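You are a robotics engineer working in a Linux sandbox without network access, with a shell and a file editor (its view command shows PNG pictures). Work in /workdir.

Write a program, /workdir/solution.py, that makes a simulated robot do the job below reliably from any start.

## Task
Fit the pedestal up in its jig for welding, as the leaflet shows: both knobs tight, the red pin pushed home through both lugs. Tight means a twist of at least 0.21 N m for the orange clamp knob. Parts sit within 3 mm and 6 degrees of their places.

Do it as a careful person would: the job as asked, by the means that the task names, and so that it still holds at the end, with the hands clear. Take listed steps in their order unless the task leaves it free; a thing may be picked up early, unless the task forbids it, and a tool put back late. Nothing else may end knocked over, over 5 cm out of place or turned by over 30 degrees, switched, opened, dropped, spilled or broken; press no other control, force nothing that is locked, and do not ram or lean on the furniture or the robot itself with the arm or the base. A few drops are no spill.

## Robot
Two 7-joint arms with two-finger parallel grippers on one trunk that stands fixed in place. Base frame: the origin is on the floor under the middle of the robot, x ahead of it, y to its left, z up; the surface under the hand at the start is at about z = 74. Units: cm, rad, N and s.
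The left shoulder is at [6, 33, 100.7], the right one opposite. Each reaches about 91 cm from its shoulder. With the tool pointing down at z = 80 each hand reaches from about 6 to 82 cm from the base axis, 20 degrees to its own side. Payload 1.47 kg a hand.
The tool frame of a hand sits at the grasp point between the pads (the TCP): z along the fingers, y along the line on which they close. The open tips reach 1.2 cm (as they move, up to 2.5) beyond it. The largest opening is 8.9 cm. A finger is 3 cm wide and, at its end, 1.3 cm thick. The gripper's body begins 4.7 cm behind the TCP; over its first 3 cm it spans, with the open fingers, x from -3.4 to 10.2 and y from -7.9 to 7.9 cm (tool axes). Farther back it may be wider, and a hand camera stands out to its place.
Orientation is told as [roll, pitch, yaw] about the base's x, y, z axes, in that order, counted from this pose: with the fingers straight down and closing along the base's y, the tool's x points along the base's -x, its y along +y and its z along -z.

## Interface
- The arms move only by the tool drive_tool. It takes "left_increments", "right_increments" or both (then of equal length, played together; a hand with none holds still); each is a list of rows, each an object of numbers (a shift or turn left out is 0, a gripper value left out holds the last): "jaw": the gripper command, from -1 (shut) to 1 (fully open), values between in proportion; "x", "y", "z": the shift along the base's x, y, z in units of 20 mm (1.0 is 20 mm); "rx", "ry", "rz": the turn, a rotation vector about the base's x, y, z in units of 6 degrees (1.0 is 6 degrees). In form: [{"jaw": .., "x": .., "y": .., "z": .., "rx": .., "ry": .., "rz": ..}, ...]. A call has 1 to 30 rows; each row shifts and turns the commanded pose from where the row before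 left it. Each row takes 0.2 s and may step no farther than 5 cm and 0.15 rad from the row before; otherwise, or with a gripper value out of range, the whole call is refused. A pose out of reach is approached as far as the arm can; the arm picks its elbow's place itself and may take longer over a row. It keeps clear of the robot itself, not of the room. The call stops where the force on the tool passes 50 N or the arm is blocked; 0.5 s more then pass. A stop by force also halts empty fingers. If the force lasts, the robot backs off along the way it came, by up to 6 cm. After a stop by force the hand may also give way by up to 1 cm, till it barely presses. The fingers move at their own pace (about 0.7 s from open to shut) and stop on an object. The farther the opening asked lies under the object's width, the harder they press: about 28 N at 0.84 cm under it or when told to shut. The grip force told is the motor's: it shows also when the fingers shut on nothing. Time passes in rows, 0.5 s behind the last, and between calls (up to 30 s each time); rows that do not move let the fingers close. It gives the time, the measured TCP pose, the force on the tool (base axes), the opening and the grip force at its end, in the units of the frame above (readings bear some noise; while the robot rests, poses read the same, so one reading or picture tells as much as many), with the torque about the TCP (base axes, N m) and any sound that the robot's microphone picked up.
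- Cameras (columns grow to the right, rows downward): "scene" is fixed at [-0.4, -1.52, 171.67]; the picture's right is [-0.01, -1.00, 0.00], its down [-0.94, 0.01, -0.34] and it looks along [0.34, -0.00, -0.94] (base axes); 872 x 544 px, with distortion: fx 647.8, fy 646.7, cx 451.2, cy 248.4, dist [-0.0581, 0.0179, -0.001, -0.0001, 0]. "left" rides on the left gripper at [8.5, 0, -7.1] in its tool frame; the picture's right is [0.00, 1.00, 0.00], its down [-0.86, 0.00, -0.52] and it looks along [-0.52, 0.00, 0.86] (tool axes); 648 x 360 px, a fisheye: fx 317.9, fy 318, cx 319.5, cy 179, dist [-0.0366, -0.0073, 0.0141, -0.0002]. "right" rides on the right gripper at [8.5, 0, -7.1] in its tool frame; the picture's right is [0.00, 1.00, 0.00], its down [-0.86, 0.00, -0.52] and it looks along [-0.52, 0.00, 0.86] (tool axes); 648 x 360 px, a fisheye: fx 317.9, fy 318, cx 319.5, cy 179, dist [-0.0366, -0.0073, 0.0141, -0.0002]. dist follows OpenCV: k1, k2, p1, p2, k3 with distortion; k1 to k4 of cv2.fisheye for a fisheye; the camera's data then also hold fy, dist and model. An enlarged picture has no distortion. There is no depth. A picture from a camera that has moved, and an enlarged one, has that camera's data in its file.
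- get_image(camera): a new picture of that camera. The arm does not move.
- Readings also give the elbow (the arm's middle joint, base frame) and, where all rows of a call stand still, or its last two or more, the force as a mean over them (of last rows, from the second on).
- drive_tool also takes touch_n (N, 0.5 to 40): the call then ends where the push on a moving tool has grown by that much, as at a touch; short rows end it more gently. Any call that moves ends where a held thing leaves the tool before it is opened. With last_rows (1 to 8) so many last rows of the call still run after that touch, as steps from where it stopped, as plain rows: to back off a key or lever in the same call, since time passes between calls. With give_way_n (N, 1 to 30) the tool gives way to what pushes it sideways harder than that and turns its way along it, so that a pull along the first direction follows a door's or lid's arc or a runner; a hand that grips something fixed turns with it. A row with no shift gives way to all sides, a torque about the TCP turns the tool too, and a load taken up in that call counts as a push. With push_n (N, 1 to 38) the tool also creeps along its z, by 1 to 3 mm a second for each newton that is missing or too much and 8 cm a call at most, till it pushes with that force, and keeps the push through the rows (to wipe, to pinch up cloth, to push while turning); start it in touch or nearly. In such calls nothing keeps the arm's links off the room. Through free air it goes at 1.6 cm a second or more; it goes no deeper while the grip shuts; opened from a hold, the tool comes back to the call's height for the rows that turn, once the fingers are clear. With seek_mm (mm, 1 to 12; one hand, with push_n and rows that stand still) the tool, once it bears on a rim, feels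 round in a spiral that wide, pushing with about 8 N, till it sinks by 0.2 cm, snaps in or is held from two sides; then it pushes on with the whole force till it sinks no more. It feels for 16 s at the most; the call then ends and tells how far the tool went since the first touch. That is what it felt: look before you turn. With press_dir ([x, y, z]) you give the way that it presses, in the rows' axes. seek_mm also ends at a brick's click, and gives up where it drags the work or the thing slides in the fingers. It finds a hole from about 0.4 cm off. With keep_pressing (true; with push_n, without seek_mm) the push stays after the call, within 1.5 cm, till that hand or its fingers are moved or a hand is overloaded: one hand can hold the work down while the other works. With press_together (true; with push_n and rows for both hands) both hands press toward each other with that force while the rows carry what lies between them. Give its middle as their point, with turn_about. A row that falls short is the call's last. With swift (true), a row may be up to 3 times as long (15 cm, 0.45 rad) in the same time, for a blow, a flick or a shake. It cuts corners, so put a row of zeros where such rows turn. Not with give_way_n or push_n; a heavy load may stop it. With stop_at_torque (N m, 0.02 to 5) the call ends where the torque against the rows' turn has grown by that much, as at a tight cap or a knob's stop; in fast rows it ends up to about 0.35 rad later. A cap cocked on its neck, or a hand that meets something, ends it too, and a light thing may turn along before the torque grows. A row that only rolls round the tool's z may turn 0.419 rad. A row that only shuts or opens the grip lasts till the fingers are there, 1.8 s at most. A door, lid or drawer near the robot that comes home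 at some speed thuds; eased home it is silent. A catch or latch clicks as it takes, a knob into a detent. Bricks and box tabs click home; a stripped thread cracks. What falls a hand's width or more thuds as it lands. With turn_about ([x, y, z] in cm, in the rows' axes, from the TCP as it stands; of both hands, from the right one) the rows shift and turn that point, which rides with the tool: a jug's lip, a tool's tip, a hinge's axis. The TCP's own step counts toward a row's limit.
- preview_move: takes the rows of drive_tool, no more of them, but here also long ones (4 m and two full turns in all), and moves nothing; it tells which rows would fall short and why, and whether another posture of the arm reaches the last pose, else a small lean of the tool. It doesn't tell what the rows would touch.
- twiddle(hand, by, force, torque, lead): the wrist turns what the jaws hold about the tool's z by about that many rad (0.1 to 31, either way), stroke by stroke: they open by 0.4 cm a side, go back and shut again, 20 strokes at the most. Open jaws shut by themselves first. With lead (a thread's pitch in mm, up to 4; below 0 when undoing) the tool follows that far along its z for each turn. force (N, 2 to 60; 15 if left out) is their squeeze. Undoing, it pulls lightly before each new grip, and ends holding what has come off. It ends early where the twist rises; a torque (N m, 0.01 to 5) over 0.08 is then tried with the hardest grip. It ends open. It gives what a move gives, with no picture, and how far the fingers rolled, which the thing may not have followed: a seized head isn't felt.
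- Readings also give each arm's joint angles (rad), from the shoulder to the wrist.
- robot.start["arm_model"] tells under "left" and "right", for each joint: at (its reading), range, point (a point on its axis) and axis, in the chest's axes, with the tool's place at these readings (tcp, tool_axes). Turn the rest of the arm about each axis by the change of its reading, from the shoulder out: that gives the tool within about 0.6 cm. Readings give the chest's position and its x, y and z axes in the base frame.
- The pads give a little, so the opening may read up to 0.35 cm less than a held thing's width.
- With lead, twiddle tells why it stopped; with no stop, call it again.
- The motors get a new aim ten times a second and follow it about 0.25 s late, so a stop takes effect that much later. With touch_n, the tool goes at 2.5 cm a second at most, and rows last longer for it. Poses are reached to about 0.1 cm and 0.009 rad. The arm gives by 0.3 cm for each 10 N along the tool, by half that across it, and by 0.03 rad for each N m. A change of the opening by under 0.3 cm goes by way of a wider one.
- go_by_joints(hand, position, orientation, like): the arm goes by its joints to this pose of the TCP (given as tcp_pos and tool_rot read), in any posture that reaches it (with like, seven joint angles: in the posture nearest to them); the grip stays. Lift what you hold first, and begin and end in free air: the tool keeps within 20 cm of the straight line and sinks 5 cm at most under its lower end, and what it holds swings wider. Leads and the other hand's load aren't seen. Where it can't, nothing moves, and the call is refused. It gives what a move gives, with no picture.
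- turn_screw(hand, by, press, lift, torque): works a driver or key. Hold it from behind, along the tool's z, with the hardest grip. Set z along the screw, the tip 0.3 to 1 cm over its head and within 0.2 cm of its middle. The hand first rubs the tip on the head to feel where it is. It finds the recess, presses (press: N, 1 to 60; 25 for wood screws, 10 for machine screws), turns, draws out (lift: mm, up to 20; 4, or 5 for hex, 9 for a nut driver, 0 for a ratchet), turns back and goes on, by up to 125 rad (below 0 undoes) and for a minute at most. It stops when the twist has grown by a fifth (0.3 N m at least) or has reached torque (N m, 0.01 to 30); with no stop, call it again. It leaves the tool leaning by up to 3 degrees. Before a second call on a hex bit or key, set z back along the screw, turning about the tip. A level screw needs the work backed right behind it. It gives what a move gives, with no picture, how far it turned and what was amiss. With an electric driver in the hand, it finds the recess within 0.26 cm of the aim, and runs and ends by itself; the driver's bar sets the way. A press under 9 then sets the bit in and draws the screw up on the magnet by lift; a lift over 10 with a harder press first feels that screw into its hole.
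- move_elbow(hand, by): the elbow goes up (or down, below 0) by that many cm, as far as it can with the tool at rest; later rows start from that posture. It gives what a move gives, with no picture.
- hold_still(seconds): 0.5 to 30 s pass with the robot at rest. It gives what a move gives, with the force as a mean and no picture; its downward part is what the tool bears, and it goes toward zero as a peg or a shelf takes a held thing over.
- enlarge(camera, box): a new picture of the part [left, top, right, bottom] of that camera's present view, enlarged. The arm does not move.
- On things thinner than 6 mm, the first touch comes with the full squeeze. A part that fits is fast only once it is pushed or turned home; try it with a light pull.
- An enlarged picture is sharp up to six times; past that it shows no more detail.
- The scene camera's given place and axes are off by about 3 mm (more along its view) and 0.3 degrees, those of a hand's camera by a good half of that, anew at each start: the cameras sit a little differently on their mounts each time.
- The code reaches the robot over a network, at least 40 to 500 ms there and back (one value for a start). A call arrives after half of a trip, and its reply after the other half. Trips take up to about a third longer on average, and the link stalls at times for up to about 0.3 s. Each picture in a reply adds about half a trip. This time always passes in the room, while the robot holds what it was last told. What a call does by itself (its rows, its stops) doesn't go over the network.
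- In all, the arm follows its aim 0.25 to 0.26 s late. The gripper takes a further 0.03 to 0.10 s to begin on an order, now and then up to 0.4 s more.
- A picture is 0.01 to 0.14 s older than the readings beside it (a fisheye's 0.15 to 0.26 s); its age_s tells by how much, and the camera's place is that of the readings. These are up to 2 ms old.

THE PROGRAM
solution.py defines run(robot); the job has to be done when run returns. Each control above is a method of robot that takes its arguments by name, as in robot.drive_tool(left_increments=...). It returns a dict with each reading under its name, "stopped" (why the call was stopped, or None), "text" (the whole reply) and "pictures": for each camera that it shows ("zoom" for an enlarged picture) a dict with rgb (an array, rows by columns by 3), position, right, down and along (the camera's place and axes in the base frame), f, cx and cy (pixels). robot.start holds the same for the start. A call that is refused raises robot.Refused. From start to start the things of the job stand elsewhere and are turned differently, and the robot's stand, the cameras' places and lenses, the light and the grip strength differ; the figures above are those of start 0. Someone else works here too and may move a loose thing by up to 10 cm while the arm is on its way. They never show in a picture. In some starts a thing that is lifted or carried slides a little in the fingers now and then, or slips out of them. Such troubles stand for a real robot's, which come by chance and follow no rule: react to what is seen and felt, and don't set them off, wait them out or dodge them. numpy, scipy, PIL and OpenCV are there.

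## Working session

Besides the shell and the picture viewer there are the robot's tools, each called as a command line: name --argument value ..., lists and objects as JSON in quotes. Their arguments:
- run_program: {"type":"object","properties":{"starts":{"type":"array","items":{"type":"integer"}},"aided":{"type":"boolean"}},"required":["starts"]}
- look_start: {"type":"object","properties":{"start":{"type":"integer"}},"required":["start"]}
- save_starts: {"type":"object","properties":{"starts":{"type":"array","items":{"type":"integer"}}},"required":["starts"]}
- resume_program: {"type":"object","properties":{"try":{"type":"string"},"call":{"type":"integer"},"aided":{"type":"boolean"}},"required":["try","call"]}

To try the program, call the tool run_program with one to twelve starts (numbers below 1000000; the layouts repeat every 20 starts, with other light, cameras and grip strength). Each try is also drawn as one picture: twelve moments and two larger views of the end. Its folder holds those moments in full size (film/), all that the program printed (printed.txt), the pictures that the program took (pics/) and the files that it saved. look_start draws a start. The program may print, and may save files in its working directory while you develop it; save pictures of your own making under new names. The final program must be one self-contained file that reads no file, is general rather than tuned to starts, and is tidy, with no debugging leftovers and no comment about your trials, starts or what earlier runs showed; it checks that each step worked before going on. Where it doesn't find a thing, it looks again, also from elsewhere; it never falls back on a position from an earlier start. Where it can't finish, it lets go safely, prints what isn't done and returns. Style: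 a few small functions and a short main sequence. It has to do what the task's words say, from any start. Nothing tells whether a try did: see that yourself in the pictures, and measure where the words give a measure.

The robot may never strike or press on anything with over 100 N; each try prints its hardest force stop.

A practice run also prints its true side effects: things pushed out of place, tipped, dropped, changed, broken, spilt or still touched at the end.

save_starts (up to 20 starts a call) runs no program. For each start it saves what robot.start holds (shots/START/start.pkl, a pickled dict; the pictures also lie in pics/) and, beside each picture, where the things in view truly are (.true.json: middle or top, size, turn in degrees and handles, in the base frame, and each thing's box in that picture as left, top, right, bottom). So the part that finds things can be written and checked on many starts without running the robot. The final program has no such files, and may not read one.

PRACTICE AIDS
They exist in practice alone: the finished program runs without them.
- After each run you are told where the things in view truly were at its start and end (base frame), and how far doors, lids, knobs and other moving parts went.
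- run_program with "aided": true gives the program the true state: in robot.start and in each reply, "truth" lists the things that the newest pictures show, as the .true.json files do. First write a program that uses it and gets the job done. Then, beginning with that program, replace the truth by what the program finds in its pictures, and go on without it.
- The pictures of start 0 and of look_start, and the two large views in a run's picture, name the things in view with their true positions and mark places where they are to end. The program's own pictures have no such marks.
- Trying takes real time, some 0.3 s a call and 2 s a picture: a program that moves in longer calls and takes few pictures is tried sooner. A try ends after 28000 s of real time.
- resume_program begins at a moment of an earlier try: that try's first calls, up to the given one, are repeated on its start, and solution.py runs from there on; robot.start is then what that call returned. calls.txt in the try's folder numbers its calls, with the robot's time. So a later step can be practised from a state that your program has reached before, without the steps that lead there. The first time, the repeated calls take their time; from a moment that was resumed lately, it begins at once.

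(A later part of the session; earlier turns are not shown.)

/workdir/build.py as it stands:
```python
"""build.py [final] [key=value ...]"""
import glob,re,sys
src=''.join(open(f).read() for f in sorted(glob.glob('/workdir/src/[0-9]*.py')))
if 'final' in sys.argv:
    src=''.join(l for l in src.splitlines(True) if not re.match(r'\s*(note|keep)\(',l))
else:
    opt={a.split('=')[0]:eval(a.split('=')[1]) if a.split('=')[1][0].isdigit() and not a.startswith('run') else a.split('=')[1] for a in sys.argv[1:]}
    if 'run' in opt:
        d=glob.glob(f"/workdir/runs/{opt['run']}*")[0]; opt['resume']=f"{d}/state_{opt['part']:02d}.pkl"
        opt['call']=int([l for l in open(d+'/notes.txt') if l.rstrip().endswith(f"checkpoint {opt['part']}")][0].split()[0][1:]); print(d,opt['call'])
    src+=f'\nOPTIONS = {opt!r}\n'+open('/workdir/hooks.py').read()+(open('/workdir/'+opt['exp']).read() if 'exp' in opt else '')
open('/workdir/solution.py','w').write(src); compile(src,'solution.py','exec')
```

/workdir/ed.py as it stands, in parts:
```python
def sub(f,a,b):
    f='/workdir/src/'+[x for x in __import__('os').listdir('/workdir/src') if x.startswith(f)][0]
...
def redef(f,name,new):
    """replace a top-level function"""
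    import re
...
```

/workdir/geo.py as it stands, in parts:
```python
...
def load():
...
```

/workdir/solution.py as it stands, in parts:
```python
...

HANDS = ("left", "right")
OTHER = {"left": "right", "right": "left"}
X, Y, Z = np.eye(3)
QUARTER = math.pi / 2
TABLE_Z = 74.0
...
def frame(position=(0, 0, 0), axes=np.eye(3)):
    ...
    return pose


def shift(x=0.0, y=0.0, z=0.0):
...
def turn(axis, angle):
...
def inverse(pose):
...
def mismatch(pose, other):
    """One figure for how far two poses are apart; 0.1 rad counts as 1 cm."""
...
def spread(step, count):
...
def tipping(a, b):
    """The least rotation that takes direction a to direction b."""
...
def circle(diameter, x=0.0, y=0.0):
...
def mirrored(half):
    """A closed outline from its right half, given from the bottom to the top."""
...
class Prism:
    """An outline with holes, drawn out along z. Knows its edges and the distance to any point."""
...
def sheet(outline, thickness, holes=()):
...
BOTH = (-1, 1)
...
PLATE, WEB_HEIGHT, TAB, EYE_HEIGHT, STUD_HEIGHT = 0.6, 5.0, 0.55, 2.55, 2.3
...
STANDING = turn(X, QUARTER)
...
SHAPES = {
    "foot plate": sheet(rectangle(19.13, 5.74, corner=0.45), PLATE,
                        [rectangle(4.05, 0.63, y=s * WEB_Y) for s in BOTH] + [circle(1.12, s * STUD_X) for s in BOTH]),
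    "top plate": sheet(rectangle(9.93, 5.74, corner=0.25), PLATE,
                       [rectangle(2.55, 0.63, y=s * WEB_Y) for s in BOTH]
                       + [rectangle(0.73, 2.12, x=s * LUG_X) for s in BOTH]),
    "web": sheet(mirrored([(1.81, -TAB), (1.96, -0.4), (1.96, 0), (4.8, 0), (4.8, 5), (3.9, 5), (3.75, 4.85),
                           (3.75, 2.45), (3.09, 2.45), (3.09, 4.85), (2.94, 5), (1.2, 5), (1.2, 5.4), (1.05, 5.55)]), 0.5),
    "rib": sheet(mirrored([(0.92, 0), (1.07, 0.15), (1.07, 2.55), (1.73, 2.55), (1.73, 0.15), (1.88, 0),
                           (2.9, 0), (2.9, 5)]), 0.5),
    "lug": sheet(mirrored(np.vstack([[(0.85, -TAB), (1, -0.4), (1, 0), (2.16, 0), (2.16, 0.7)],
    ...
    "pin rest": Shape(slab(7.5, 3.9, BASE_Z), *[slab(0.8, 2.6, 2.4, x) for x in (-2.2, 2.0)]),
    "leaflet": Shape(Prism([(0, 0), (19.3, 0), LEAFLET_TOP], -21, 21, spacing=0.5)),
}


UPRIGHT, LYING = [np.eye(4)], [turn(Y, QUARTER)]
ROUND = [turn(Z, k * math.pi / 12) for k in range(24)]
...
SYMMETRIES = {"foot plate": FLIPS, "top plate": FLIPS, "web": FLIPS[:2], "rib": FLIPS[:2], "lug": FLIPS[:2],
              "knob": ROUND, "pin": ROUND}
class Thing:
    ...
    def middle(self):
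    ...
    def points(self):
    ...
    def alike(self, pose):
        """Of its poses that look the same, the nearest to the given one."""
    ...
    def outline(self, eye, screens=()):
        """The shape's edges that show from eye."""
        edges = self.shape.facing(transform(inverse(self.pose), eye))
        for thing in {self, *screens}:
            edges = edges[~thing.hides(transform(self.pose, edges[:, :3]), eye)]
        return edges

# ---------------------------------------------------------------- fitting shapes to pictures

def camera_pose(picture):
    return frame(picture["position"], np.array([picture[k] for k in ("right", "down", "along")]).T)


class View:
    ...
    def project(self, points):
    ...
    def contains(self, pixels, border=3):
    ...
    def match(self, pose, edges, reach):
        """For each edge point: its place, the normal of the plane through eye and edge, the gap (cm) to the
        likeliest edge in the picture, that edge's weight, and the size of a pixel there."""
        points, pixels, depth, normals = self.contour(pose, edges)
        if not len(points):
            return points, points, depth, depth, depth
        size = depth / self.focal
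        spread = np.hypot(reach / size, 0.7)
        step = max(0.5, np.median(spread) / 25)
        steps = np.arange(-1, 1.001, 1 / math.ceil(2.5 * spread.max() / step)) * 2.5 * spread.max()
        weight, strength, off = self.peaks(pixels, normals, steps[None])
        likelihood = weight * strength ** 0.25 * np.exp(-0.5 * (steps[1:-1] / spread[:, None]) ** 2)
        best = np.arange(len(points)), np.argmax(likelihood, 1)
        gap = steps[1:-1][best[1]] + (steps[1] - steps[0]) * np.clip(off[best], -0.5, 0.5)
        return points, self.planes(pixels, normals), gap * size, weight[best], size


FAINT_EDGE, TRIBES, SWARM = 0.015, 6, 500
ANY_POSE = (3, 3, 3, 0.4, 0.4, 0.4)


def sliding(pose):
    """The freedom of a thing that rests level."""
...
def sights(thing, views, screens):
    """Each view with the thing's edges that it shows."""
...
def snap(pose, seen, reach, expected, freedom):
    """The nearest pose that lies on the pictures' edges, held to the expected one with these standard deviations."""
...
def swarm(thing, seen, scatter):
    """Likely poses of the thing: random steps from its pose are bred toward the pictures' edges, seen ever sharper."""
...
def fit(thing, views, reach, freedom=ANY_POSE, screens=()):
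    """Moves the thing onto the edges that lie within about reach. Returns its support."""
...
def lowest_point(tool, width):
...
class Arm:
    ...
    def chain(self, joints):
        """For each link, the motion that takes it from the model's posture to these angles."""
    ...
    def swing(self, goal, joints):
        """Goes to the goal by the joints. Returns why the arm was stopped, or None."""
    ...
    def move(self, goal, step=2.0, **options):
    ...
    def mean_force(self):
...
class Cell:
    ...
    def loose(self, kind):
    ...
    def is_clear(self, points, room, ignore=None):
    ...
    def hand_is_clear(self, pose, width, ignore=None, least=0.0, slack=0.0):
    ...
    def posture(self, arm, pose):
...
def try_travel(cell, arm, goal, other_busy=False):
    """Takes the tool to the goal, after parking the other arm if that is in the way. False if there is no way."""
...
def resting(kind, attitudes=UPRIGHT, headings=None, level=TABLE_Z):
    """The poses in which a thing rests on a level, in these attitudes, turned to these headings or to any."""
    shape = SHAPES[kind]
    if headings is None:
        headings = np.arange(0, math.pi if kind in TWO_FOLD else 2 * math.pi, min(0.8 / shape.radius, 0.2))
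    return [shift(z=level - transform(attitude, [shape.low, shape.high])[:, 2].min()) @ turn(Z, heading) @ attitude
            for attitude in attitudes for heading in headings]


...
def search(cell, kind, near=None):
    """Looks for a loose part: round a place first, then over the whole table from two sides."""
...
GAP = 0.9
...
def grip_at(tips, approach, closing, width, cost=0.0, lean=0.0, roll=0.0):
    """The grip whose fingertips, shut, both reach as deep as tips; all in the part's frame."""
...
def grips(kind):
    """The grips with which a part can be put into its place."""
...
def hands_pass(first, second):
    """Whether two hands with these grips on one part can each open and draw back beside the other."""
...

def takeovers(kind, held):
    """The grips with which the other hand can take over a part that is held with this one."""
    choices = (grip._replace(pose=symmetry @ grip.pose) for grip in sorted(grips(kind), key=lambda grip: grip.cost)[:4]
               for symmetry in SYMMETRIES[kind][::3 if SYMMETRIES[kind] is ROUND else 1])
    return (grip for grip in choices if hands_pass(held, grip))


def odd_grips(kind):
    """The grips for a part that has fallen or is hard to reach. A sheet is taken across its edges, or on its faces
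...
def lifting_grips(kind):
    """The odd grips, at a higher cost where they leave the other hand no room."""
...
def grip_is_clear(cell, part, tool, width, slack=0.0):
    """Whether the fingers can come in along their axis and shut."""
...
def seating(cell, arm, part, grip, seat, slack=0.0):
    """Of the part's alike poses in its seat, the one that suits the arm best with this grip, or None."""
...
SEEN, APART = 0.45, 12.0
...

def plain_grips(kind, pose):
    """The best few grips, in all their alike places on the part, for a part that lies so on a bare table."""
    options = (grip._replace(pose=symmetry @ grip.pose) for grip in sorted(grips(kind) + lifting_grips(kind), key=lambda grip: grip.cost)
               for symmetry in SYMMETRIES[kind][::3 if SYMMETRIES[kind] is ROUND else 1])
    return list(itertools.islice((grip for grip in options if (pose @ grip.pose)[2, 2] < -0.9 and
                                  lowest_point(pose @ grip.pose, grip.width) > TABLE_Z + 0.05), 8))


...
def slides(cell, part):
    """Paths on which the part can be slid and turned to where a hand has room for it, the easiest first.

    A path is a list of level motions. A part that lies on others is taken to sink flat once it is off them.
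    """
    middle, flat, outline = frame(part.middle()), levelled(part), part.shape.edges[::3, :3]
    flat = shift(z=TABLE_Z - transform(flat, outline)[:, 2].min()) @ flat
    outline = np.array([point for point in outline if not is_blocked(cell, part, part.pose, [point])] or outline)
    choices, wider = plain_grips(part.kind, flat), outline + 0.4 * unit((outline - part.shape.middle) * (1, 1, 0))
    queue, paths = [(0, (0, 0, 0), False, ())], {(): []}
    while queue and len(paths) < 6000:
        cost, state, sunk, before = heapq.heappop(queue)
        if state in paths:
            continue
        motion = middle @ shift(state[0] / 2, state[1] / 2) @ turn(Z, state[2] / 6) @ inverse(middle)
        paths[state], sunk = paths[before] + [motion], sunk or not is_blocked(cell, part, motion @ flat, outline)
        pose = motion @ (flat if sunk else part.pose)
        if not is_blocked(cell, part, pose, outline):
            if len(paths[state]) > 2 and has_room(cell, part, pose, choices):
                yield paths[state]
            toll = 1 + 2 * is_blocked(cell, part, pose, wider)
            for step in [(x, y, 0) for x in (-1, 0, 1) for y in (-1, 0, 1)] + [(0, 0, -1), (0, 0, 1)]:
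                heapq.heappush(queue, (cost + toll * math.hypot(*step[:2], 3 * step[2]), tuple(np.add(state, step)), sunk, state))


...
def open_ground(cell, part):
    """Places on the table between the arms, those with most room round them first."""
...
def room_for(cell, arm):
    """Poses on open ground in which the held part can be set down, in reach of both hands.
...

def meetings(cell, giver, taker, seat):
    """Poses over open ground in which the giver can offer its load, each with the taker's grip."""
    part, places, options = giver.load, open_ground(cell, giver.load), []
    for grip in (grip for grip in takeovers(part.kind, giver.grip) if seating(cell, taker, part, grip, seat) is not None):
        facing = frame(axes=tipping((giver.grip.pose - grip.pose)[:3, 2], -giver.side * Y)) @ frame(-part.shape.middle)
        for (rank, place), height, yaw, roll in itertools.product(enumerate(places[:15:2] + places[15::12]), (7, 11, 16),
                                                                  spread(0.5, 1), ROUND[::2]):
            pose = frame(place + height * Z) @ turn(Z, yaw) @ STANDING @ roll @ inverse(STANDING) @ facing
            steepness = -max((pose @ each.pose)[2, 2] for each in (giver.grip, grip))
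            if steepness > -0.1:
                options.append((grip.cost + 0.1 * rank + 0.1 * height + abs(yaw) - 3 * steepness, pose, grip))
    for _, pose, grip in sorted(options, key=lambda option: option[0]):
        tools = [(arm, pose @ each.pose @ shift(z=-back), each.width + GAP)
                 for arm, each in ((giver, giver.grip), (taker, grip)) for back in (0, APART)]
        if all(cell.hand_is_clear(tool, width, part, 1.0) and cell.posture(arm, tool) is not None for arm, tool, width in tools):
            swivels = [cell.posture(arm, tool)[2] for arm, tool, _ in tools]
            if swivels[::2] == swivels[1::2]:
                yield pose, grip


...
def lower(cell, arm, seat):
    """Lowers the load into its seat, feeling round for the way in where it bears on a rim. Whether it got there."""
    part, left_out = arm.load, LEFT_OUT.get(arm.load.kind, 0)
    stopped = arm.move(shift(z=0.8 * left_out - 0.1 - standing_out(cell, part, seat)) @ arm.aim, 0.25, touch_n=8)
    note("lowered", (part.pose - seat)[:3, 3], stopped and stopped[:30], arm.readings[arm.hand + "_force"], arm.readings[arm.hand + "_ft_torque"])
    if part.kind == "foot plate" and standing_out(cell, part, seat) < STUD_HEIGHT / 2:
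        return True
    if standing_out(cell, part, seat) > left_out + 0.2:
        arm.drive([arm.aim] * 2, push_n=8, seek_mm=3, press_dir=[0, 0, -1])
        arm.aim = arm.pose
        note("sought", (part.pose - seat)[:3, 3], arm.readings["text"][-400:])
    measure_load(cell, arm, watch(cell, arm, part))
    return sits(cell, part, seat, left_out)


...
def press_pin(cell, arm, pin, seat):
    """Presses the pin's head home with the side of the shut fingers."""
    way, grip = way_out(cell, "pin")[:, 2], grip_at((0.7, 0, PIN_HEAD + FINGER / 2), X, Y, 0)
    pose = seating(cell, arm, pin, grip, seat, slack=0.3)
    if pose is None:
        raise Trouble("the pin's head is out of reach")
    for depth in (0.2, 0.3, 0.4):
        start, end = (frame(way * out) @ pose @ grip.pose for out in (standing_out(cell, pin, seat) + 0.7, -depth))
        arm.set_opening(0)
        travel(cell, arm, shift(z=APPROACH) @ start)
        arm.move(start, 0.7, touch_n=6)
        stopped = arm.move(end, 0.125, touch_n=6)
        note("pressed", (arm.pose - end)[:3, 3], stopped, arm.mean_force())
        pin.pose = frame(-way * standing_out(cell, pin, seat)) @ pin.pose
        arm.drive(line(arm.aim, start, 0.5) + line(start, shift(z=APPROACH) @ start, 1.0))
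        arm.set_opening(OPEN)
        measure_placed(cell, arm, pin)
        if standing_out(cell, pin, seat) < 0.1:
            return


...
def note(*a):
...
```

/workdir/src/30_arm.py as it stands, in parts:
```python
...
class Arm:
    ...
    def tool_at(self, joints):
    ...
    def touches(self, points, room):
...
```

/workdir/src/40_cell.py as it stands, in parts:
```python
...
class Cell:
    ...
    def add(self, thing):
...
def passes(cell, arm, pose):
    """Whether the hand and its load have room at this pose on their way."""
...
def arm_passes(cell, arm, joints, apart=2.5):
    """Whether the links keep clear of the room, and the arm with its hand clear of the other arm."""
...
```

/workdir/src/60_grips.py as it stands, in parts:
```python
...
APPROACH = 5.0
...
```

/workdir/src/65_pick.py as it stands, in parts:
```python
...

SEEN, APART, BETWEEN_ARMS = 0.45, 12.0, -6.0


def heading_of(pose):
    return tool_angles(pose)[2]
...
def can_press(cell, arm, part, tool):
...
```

View /workdir/my/m.png

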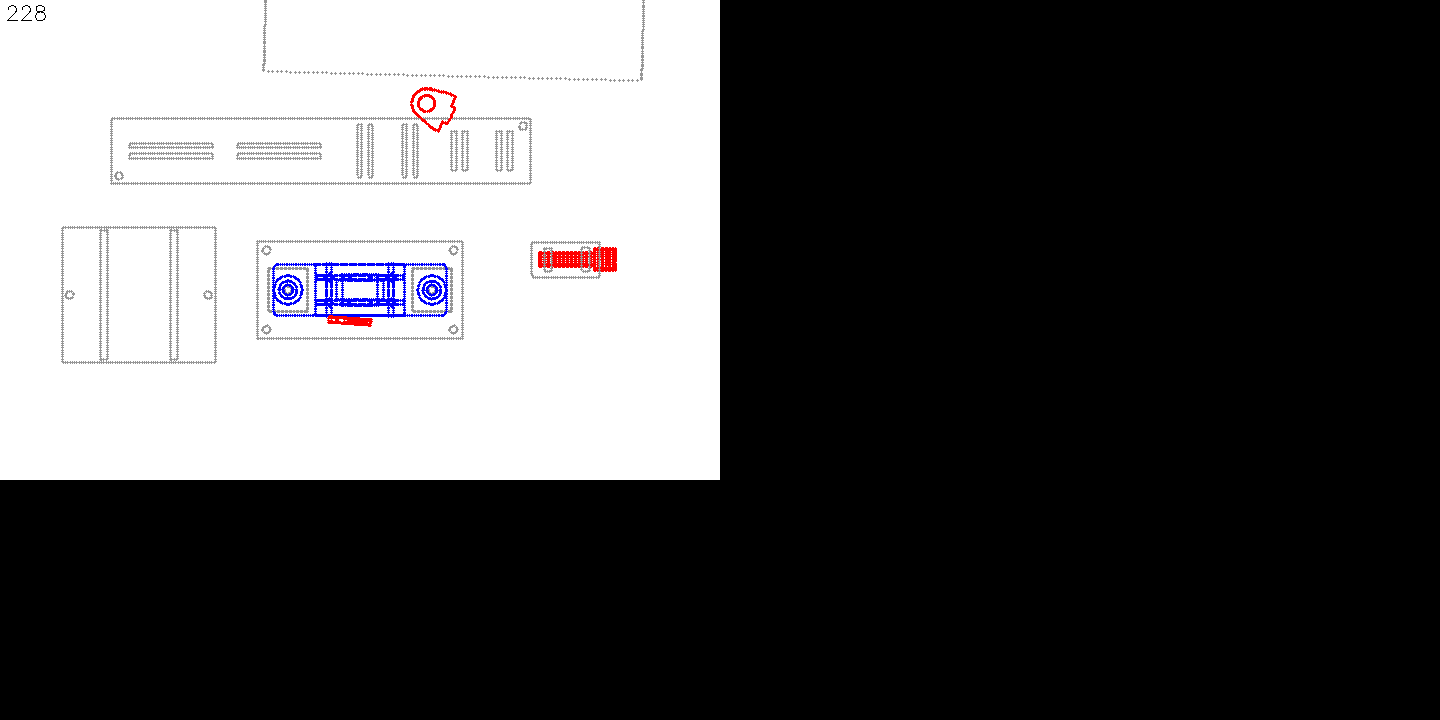

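```bash
cd /workdir && python3 build.py final && (python3 -m pyflakes solution.py 2>&1 | head; awk 'length>120{print FILENAME": "FNR": "length}' solution.py | wc -l; awk 'length>125{print FNR": "length": "$0}' solution.py | cut -c1-170; python3 - <<'EOF'
import ast,re
src=open('/workdir/solution.py').read(); t=ast.parse(src)
names=set()
for n in ast.walk(t):
    if isinstance(n,(ast.FunctionDef,ast.ClassDef)): names.add(n.name)
for n in t.body:
    if isinstance(n,ast.Assign):
        for x in ast.walk(n.targets[0]):
            if isinstance(x,ast.Name): names.add(x.id)
print('unused:',[n for n in names if len(re.findall(r'\b'+n+r'\b',src))<2])
for f in ast.walk(t):
    if isinstance(f,ast.FunctionDef):
        st={x.id for x in ast.walk(f) if isinstance(x,ast.Name) and isinstance(x.ctx,ast.Store)}|{a.arg for a in f.args.args}
        ld={x.id for x in ast.walk(f) if isinstance(x,ast.Name) and isinstance(x.ctx,ast.Load)}
        if st-ld-{'_','self'}: print(f.name,st-ld-{'_','self'})
print(len(src.splitlines()), sum(isinstance(f,ast.FunctionDef) for f in ast.walk(t)), sorted((f.end_lineno-f.lineno+1,f.name) for f in ast.walk(t) if isinstance(f,ast.FunctionDef))[-6:])
EOF
)
```

```text
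python3.13: No module named pyflakes
26
322: 130:         return min((self.pose @ symmetry for symmetry in SYMMETRIES.get(self.kind, UPRIGHT)), key=lambda own: mismatch(own, pose))
1138: 128:         inner, outer = (cv2.remap(brightness, each, None, cv2.INTER_LINEAR, borderMode=cv2.BORDER_REPLICATE) for each in pixels)
1267: 126:         return [grip_at((0.65, 0, z), X, s * Y, 1.58, 0, lean) for z in (-1.9, -3.5) for s in BOTH for lean in spread(0.4, 2)]
1282: 126:     return [grip if any(takeovers(kind, grip._replace(pose=grip.pose @ shift(z=0.25)))) else grip._replace(cost=grip.cost + 3)
1394: 137:     options = (grip._replace(pose=symmetry @ grip.pose) for grip in sorted(grips(kind) + lifting_grips(kind), key=lambda grip: grip.cost)
1435: 130:                 heapq.heappush(queue, (cost + toll * math.hypot(*step[:2], 3 * step[2]), tuple(np.add(state, step)), sunk, state))
1527: 131:                 and cell.is_clear(points + 1.1 * Z, 1.0, part) and grip_is_clear(cell, part, shift(z=0.3) @ tool, arm.grip.width) \
1535: 130:     for pose in itertools.chain([arm.origin] * (arm.origin is not None), itertools.islice(shared, 20), itertools.islice(own, 20)):
1547: 127:     seen = fit(part, views, 0.8, np.r_[axes @ (1.6, 0.05, 1.6), axes @ (0.05 + 0.02 * arm.grip.width, 0.8, 0.02)], cell.things)
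1567: 129:         if all(cell.hand_is_clear(tool, width, part, 1.0) and cell.posture(arm, tool) is not None for arm, tool, width in tools):
1814: 126:     part = min(cell.loose(kind), key=lambda thing: math.dist(thing.middle(), seat[:3, 3]), default=None) or search(cell, kind)
unused: ['run', 'OTHER', 'HANDS']
lower {'stopped'}
press_pin {'stopped'}
1896 200 [(19, 'fit_part'), (19, 'odd_grips'), (21, 'pick_up'), (22, 'assemble'), (23, 'slides'), (23, 'swarm')]
```

```bash
cd /workdir && grep -n "HANDS\|OTHER" *.py | grep -v solution.py | head -5; awk 'length>120 && length<=125{print FNR": "$0}' solution.py; cat ed.py
```

```text
geo.py:29:    M={h:np.eye(4) for h in HANDS}; V={}
t1.py:6:        M={h:np.eye(4) for h in HANDS}; V=[]
t1.py:10:        for h in HANDS:
t3.py:18:    M={h:np.eye(4) for h in HANDS}; V=[View(l['pic'],M[l['hand']]) for l in L if l['tag']=='jig']
t6.py:7:    for h in HANDS:
266:                            (3.75, 2.45), (3.09, 2.45), (3.09, 4.85), (2.94, 5), (1.2, 5), (1.2, 5.4), (1.05, 5.55)]), 0.5),
272:     "pin": Shape(Prism(circle(2.36), 0, PIN_HEAD, spacing=0.15), Prism(circle(1.58), 0.2 - PIN_LENGTH, 0, spacing=0.15)),
390:         return {"steel": lit & (warmth < 0.04), "pale": lit & (warmth < 0.24), "wood": lit & (abs(warmth - 0.48) < 0.21),
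530:         poses = [snap(pose, seen, 0.07, expected, freedom) for pose in [thing.pose] + swarm(thing, seen, share * scatter)]
609:         model, chest = readings["arm_model"][hand], frame(readings["chest position"], np.array(readings["chest axes"]).T)
841:         stopped = (mismatch(arm.aim, start) > 0.1 and arm.move(start, 1.0 if arm.load else 2.0)) or arm.swing(end, joints) \
872:     for change, farther in sorted(itertools.product(spread(0.25, 12), (0, 7, 14)), key=lambda way: abs(way[0]) + way[1] / 9):
984:     whole = sum(len(edges) for view, edges in sights(thing, views, ()) if view.contains(view.project(thing.middle())[0]))
1268:     holds = {"web": [(0, 2.5, Y, 6.1), (3.7, 2.5, Y, 5.0), (-3.7, 2.5, Y, 5.0)], "rib": [(0, 2.5, Y, 5.0), (0, 0.6, X, 5.8)],
1275:     return across + [grip_at(shape.middle - way * (min(size[:2] / 2 / (abs(way[:2]) + 1e-6)) - 1.8), way, Z, size[2], 0.5)
1450:     return cell.hand_is_clear(shift(z=0.6 * (tool[2, 2] > -0.95)) @ tool, 0, part) and cell.posture(arm, tool) is not None
1534:     part, shared, own = arm.load, room_for(cell, arm, BETWEEN_ARMS, cell.arms), room_for(cell, arm, 20 * arm.side, [arm])
1556:     for grip in (grip for grip in takeovers(part.kind, giver.grip) if seating(cell, taker, part, grip, seat) is not None):
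1558:         for (rank, place), height, yaw, roll in itertools.product(enumerate(places[:15:2] + places[15::12]), (7, 11, 16),
1577:         if try_travel(cell, giver, pose @ giver.grip.pose) and try_travel(cell, taker, pose @ grip.pose @ shift(z=-APART)):
def sub(f,a,b):
    f='/workdir/src/'+[x for x in __import__('os').listdir('/workdir/src') if x.startswith(f)][0]
    s=open(f).read(); assert s.count(a)==1,(f,a,s.count(a)); open(f,'w').write(s.replace(a,b))
def redef(f,name,new):
    """replace a top-level function"""
    import re
    f='/workdir/src/'+[x for x in __import__('os').listdir('/workdir/src') if x.startswith(f)][0]
    s=open(f).read(); m=re.search(r'^def '+name+r'\(.*?(?=^\S|\Z)',s,re.S|re.M); assert m,name
    open(f,'w').write(s[:m.start()]+(new.strip('\n')+'\n\n\n' if new else '')+s[m.end():])
```

```bash
cd /workdir && rm -rf src_v2 && cp -r src src_v2 && cat > /tmp/e.py <<'EOF'
from ed import *
sub('00','''HANDS = ("left", "right")
OTHER = {"left": "right", "right": "left"}
''','')
sub('10','''    "web": sheet(mirrored([(1.81, -TAB), (1.96, -0.4), (1.96, 0), (4.8, 0), (4.8, 5), (3.9, 5), (3.75, 4.85),
                           (3.75, 2.45), (3.09, 2.45), (3.09, 4.85), (2.94, 5), (1.2, 5), (1.2, 5.4), (1.05, 5.55)]), 0.5),
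''','''    "web": sheet(mirrored([(1.81, -TAB), (1.96, -0.4), (1.96, 0), (4.8, 0), (4.8, 5), (3.9, 5), (3.75, 4.85),
                           (3.75, 2.45), (3.09, 2.45), (3.09, 4.85), (2.94, 5), (1.2, 5), (1.2, 5.4),
                           (1.05, 5.55)]), 0.5),
''')
sub('10','''PIN_HEAD, spacing=0.15), Prism(circle(1.58)''','''PIN_HEAD, spacing=0.15),
                 Prism(circle(1.58)''')
sub('10','''        return min((self.pose @ symmetry for symmetry in SYMMETRIES.get(self.kind, UPRIGHT)), key=lambda own: mismatch(own, pose))
''','''        poses = [self.pose @ symmetry for symmetry in SYMMETRIES.get(self.kind, UPRIGHT)]
        return min(poses, key=lambda own: mismatch(own, pose))
''')
sub('10','''spacing=0.5)),
}


UPRIGHT''','''spacing=0.5)),
}
UPRIGHT''')
sub('10','''        return edges

''','''        return edges


''')
sub('20','''"pale": lit & (warmth < 0.24), "wood": lit & (abs(warmth - 0.48) < 0.21),
''','''"pale": lit & (warmth < 0.24),
                "wood": lit & (abs(warmth - 0.48) < 0.21),
''')
sub('20','''        poses = [snap(pose, seen, 0.07, expected, freedom) for pose in [thing.pose] + swarm(thing, seen, share * scatter)]
''','''        starts = [thing.pose] + swarm(thing, seen, share * scatter)
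        poses = [snap(pose, seen, 0.07, expected, freedom) for pose in starts]
''')
sub('20','''FAINT_EDGE, TRIBES, SWARM = 0.015, 6, 500
ANY_POSE = (3, 3, 3, 0.4, 0.4, 0.4)


''','')
sub('20','''def camera_pose(picture):''','''FAINT_EDGE, TRIBES, SWARM = 0.015, 6, 500
ANY_POSE = (3, 3, 3, 0.4, 0.4, 0.4)


def camera_pose(picture):''')
sub('20','''        spread = np.hypot(reach / size, 0.7)
        step = max(0.5, np.median(spread) / 25)
        steps = np.arange(-1, 1.001, 1 / math.ceil(2.5 * spread.max() / step)) * 2.5 * spread.max()
''','''        doubt = np.hypot(reach / size, 0.7)
        step = max(0.5, np.median(doubt) / 25)
        steps = np.arange(-1, 1.001, 1 / math.ceil(2.5 * doubt.max() / step)) * 2.5 * doubt.max()
''')
sub('20','steps[1:-1] / spread[:, None]','steps[1:-1] / doubt[:, None]')
sub('30','''        model, chest = readings["arm_model"][hand], frame(readings["chest position"], np.array(readings["chest axes"]).T)
''','''        model = readings["arm_model"][hand]
        chest = frame(readings["chest position"], np.array(readings["chest axes"]).T)
''')
sub('40','''        stopped = (mismatch(arm.aim, start) > 0.1 and arm.move(start, 1.0 if arm.load else 2.0)) or arm.swing(end, joints) \\
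            or (mismatch(end, goal) > 0.1 and arm.move(goal))
''','''        stopped = ((mismatch(arm.aim, start) > 0.1 and arm.move(start, 1.0 if arm.load else 2.0))
                   or arm.swing(end, joints)
                   or (mismatch(end, goal) > 0.1 and arm.move(goal)))
''')
sub('40','''    for change, farther in sorted(itertools.product(spread(0.25, 12), (0, 7, 14)), key=lambda way: abs(way[0]) + way[1] / 9):
''','''    variants = itertools.product(spread(0.25, 12), (0, 7, 14))
    for change, farther in sorted(variants, key=lambda variant: abs(variant[0]) + variant[1] / 9):
''')
sub('50','''    whole = sum(len(edges) for view, edges in sights(thing, views, ()) if view.contains(view.project(thing.middle())[0]))
''','''    whole = sum(len(edges) for view, edges in sights(thing, views, ())
                if view.contains(view.project(thing.middle())[0]))
''')
sub('50','''        inner, outer = (cv2.remap(brightness, each, None, cv2.INTER_LINEAR, borderMode=cv2.BORDER_REPLICATE) for each in pixels)
''','''        inner, outer = (cv2.remap(brightness, each, None, cv2.INTER_LINEAR, borderMode=cv2.BORDER_REPLICATE)
                        for each in pixels)
''')
sub('60','''        return [grip_at((0.65, 0, z), X, s * Y, 1.58, 0, lean) for z in (-1.9, -3.5) for s in BOTH for lean in spread(0.4, 2)]
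    holds = {"web": [(0, 2.5, Y, 6.1), (3.7, 2.5, Y, 5.0), (-3.7, 2.5, Y, 5.0)], "rib": [(0, 2.5, Y, 5.0), (0, 0.6, X, 5.8)],
             "lug": [(0, 0.35, X, 4.32), (0, 1.82, Y, 4.75)]}
''','''        return [grip_at((0.65, 0, z), X, s * Y, 1.58, 0, lean)
                for z in (-1.9, -3.5) for s in BOTH for lean in spread(0.4, 2)]
    holds = {"web": [(0, 2.5, Y, 6.1), (3.7, 2.5, Y, 5.0), (-3.7, 2.5, Y, 5.0)],
             "rib": [(0, 2.5, Y, 5.0), (0, 0.6, X, 5.8)],
             "lug": [(0, 0.35, X, 4.32), (0, 1.82, Y, 4.75)]}
''')
sub('60','''    shape = SHAPES[kind]
    size = shape.high - shape.low
    return across + [grip_at(shape.middle - way * (min(size[:2] / 2 / (abs(way[:2]) + 1e-6)) - 1.8), way, Z, size[2], 0.5)
                     for way in (heading[:3, 0] for heading in ROUND[::2])]
''','''    middle, size = SHAPES[kind].middle, SHAPES[kind].high - SHAPES[kind].low
    return across + [grip_at(middle - way * (min(size[:2] / 2 / (abs(way[:2]) + 1e-6)) - 1.8), way, Z, size[2], 0.5)
                     for way in (heading[:3, 0] for heading in ROUND[::2])]
''')
sub('60','''    return [grip if any(takeovers(kind, grip._replace(pose=grip.pose @ shift(z=0.25)))) else grip._replace(cost=grip.cost + 3)
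            for grip in odd_grips(kind)]
''','''    return [grip if any(takeovers(kind, grip._replace(pose=grip.pose @ shift(z=0.25))))
            else grip._replace(cost=grip.cost + 3) for grip in odd_grips(kind)]
''')
sub('60','''def takeovers(kind, held):
    """The grips with which the other hand can take over a part that is held with this one."""
    choices = (grip._replace(pose=symmetry @ grip.pose) for grip in sorted(grips(kind), key=lambda grip: grip.cost)[:4]
               for symmetry in SYMMETRIES[kind][::3 if SYMMETRIES[kind] is ROUND else 1])
    return (grip for grip in choices if hands_pass(held, grip))
''','''def all_round(kind, choices, count=None):
    """The best of these grips, each in all its alike places on the part."""
    return (grip._replace(pose=symmetry @ grip.pose) for grip in sorted(choices, key=lambda grip: grip.cost)[:count]
            for symmetry in SYMMETRIES[kind][::3 if SYMMETRIES[kind] is ROUND else 1])


def takeovers(kind, held):
    """The grips with which the other hand can take over a part that is held with this one."""
    return (grip for grip in all_round(kind, grips(kind), 4) if hands_pass(held, grip))
''')
redef('65','plain_grips','''def plain_grips(kind, pose):
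    """The best few grips for a part that lies so on a bare table."""
    steep = (grip for grip in all_round(kind, grips(kind) + lifting_grips(kind)) if (pose @ grip.pose)[2, 2] < -0.9)
    clear = (grip for grip in steep if lowest_point(pose @ grip.pose, grip.width) > TABLE_Z + 0.05)
    return list(itertools.islice(clear, 8))
''')
sub('65','''            for step in [(x, y, 0) for x in (-1, 0, 1) for y in (-1, 0, 1)] + [(0, 0, -1), (0, 0, 1)]:
                heapq.heappush(queue, (cost + toll * math.hypot(*step[:2], 3 * step[2]), tuple(np.add(state, step)), sunk, state))
''','''            for step, length in SLIDING_STEPS:
                heapq.heappush(queue, (cost + toll * length, tuple(np.add(state, step)), sunk, state))
''')
sub('65','''SEEN, APART, BETWEEN_ARMS = 0.45, 12.0, -6.0
''','''SEEN, APART, BETWEEN_ARMS = 0.45, 12.0, -6.0
# Steps along x and y and in turn by which a part is slid, and their lengths.
SLIDING_STEPS = [((x, y, 0), math.hypot(x, y)) for x in (-1, 0, 1) for y in (-1, 0, 1)] + [((0, 0, s), 3) for s in BOTH]
''')
sub('65','''        if points[:, 0].min() > cell.corner[0] + 1.5 and mismatch(part.alike(pose), pose) > 2 \\
                and cell.is_clear(points + 1.1 * Z, 1.0, part) and grip_is_clear(cell, part, shift(z=0.3) @ tool, arm.grip.width) \\
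                and all(cell.posture(each, tool) is not None for each in arms):
''','''        if (points[:, 0].min() > cell.corner[0] + 1.5 and mismatch(part.alike(pose), pose) > 2
                and cell.is_clear(points + 1.1 * Z, 1.0, part)
                and grip_is_clear(cell, part, shift(z=0.3) @ tool, arm.grip.width)
                and all(cell.posture(each, tool) is not None for each in arms)):
''')
sub('65','''    part, shared, own = arm.load, room_for(cell, arm, BETWEEN_ARMS, cell.arms), room_for(cell, arm, 20 * arm.side, [arm])
    for pose in itertools.chain([arm.origin] * (arm.origin is not None), itertools.islice(shared, 20), itertools.islice(own, 20)):
''','''    part, origin = arm.load, [] if arm.origin is None else [arm.origin]
    shared, own = room_for(cell, arm, BETWEEN_ARMS, cell.arms), room_for(cell, arm, 20 * arm.side, [arm])
    for pose in itertools.chain(origin, itertools.islice(shared, 20), itertools.islice(own, 20)):
''')
sub('65','''    seen = fit(part, views, 0.8, np.r_[axes @ (1.6, 0.05, 1.6), axes @ (0.05 + 0.02 * arm.grip.width, 0.8, 0.02)], cell.things)
''','''    freedom = np.r_[axes @ (1.6, 0.05, 1.6), axes @ (0.05 + 0.02 * arm.grip.width, 0.8, 0.02)]
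    seen = fit(part, views, 0.8, freedom, cell.things)
''')
sub('65','''    return cell.hand_is_clear(shift(z=0.6 * (tool[2, 2] > -0.95)) @ tool, 0, part) and cell.posture(arm, tool) is not None
''','''    leaning = tool[2, 2] > -0.95
    return cell.hand_is_clear(shift(z=0.6 * leaning) @ tool, 0, part) and cell.posture(arm, tool) is not None
''')
redef('65','meetings','''def offers(cell, giver, grip):
    """Poses over open ground, with their costs, that turn the giver's load toward a hand that takes it with this grip."""
    places = open_ground(cell, giver.load)
    facing = frame(axes=tipping((giver.grip.pose - grip.pose)[:3, 2], -giver.side * Y)) @ frame(-giver.load.shape.middle)
    for (rank, place), height, yaw, roll in itertools.product(enumerate(places[:15:2] + places[15::12]),
                                                              (7, 11, 16), spread(0.5, 1), ROUND[::2]):
        pose = frame(place + height * Z) @ turn(Z, yaw) @ STANDING @ roll @ inverse(STANDING) @ facing
        steepness = -max((pose @ each.pose)[2, 2] for each in (giver.grip, grip))
        if steepness > -0.1:
            yield grip.cost + 0.1 * rank + 0.1 * height + abs(yaw) - 3 * steepness, pose


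def meetings(cell, giver, taker, seat):
    """Poses in which both hands have room to pass the giver's load, each with the taker's grip."""
    part = giver.load
    suited = (grip for grip in takeovers(part.kind, giver.grip) if seating(cell, taker, part, grip, seat) is not None)
    options = [(cost, pose, grip) for grip in suited for cost, pose in offers(cell, giver, grip)]
    for _, pose, grip in sorted(options, key=lambda option: option[0]):
        tools = [(arm, pose @ each.pose @ shift(z=-back), each.width + GAP)
                 for arm, each in ((giver, giver.grip), (taker, grip)) for back in (0, APART)]
        if all(cell.hand_is_clear(tool, width, part, 1.0) and cell.posture(arm, tool) is not None
               for arm, tool, width in tools):
            swivels = [cell.posture(arm, tool)[2] for arm, tool, _ in tools]
            if swivels[::2] == swivels[1::2]:
                yield pose, grip
''')
sub('65','''        if try_travel(cell, giver, pose @ giver.grip.pose) and try_travel(cell, taker, pose @ grip.pose @ shift(z=-APART)):
''','''        if (try_travel(cell, giver, pose @ giver.grip.pose)
                and try_travel(cell, taker, pose @ grip.pose @ shift(z=-APART))):
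''')
sub('70','''    stopped = arm.move(shift(z=0.8 * left_out''','''    arm.move(shift(z=0.8 * left_out''')
sub('70','''(part.pose - seat)[:3, 3], stopped and stopped[:30], arm''','''(part.pose - seat)[:3, 3], bool(arm.readings["stopped"]), arm''')
sub('70','''        stopped = arm.move(end, 0.125, touch_n=6)
        note("pressed", (arm.pose - end)[:3, 3], stopped, arm.mean_force())
''','''        arm.move(end, 0.125, touch_n=6)
        note("pressed", (arm.pose - end)[:3, 3], bool(arm.readings["stopped"]), arm.readings[arm.hand + "_force"])
''')
sub('70','''    part = min(cell.loose(kind), key=lambda thing: math.dist(thing.middle(), seat[:3, 3]), default=None) or search(cell, kind)
''','''    part = min(cell.loose(kind) or [search(cell, kind)], key=lambda thing: math.dist(thing.middle(), seat[:3, 3]))
''')
EOF
PYTHONPATH=. python3 /tmp/e.py; python3 build.py final; awk 'length>120{print FNR": "$0}' solution.py; grep -n '\\$' solution.py | cut -c1-140
```

```text
1571:     """Poses over open ground, with their costs, that turn the giver's load toward a hand that takes it with this grip."""
1573:     facing = frame(axes=tipping((giver.grip.pose - grip.pose)[:3, 2], -giver.side * Y)) @ frame(-giver.load.shape.middle)
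766:        return (points[:, 2] - room > TABLE_Z).all() and \
828:            if all(arm_passes(cell, arm, joints) for joints in across[::-2]) \
879:        if cell.posture(arm, pose) is not None and passes(cell, arm, pose) \
1327:        if grip_is_clear(cell, part, tool, grip.width) \
1473:            if all(can_press(cell, arm, part, motion @ tool) for motion in path[::-2]) \
```

```bash
cd /workdir && cat > /tmp/e.py <<'EOF'
from ed import *
sub('65','''    """Poses over open ground, with their costs, that turn the giver's load toward a hand that takes it with this grip."""
    places = open_ground(cell, giver.load)
    facing = frame(axes=tipping((giver.grip.pose - grip.pose)[:3, 2], -giver.side * Y)) @ frame(-giver.load.shape.middle)
''','''    """Poses over open ground, with their costs, that offer the giver's load to be taken with this grip."""
    places, centred = open_ground(cell, giver.load), frame(-giver.load.shape.middle)
    facing = frame(axes=tipping((giver.grip.pose - grip.pose)[:3, 2], -giver.side * Y)) @ centred
''')
sub('40','''        return (points[:, 2] - room > TABLE_Z).all() and \\
            not any(thing.touches(points, room) for thing in self.things if thing is not ignore)
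''','''        others = (thing for thing in self.things if thing is not ignore)
        return (points[:, 2] - room > TABLE_Z).all() and not any(thing.touches(points, room) for thing in others)
''')
sub('40','''            if all(arm_passes(cell, arm, joints) for joints in across[::-2]) \\
                    and all(passes(cell, arm, arm.tool_at(joints)) for joints in [first, *across]):
''','''            if (all(arm_passes(cell, arm, joints) for joints in across[::-2])
                    and all(passes(cell, arm, arm.tool_at(joints)) for joints in [first, *across])):
''')
sub('40','''        if cell.posture(arm, pose) is not None and passes(cell, arm, pose) \\
                and (mismatch(arm.pose, pose) < 1 or try_travel(cell, arm, pose, other_busy)):
''','''        if (cell.posture(arm, pose) is not None and passes(cell, arm, pose)
                and (mismatch(arm.pose, pose) < 1 or try_travel(cell, arm, pose, other_busy))):
''')
sub('60','''        if grip_is_clear(cell, part, tool, grip.width) \\
                and all(cell.posture(arm, tool @ shift(z=-back)) is not None for back in (0, APPROACH)):
''','''        if (grip_is_clear(cell, part, tool, grip.width)
                and all(cell.posture(arm, tool @ shift(z=-back)) is not None for back in (0, APPROACH))):
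''')
sub('65','''            if all(can_press(cell, arm, part, motion @ tool) for motion in path[::-2]) \\
                    and try_travel(cell, arm, shift(z=APPROACH) @ tool):
''','''            if (all(can_press(cell, arm, part, motion @ tool) for motion in path[::-2])
                    and try_travel(cell, arm, shift(z=APPROACH) @ tool)):
''')
EOF
PYTHONPATH=. python3 /tmp/e.py; (python3 sim.py list 221,205 0.09 > /tmp/a.txt 2>&1 &); python3 sim.py list 229,210 0.09; sleep 20; cat /tmp/a.txt; python3 build.py
```

```text
229 030_start36 ok 129s 679 drops 3 drags 1 
      DROP foot plate [ 40.24 -17.52  77.85] [-0.06  0.59 -0.81] 
      HIT reach right [ 39.6  -17.5   79.11] [-0.   -0.02  0.35  2.72 -1.7   0.17 -2.79] take<seize<pick_up<fit_part<assemble< 
      HIT reach right [ 39.6  -17.5   84.11] [ 0.05 -0.28  0.35  2.86 -0.91  0.14  2.77] try_travel<travel<hover<insert<fit_pa 
      DROP knob [48.06 -8.11 76.9 ] [-0.3   0.2  -0.93] 
      DROP rib [ 44.73 -29.42  75.93] [0.08 0.6  0.79]
210 030_start37 ok 65s 714 drops 3 drags 0
221 029_start10 ok 77s 715 drops 3 drags 2
205 029_start7 ok 67s 692 drops 3 drags 0
```

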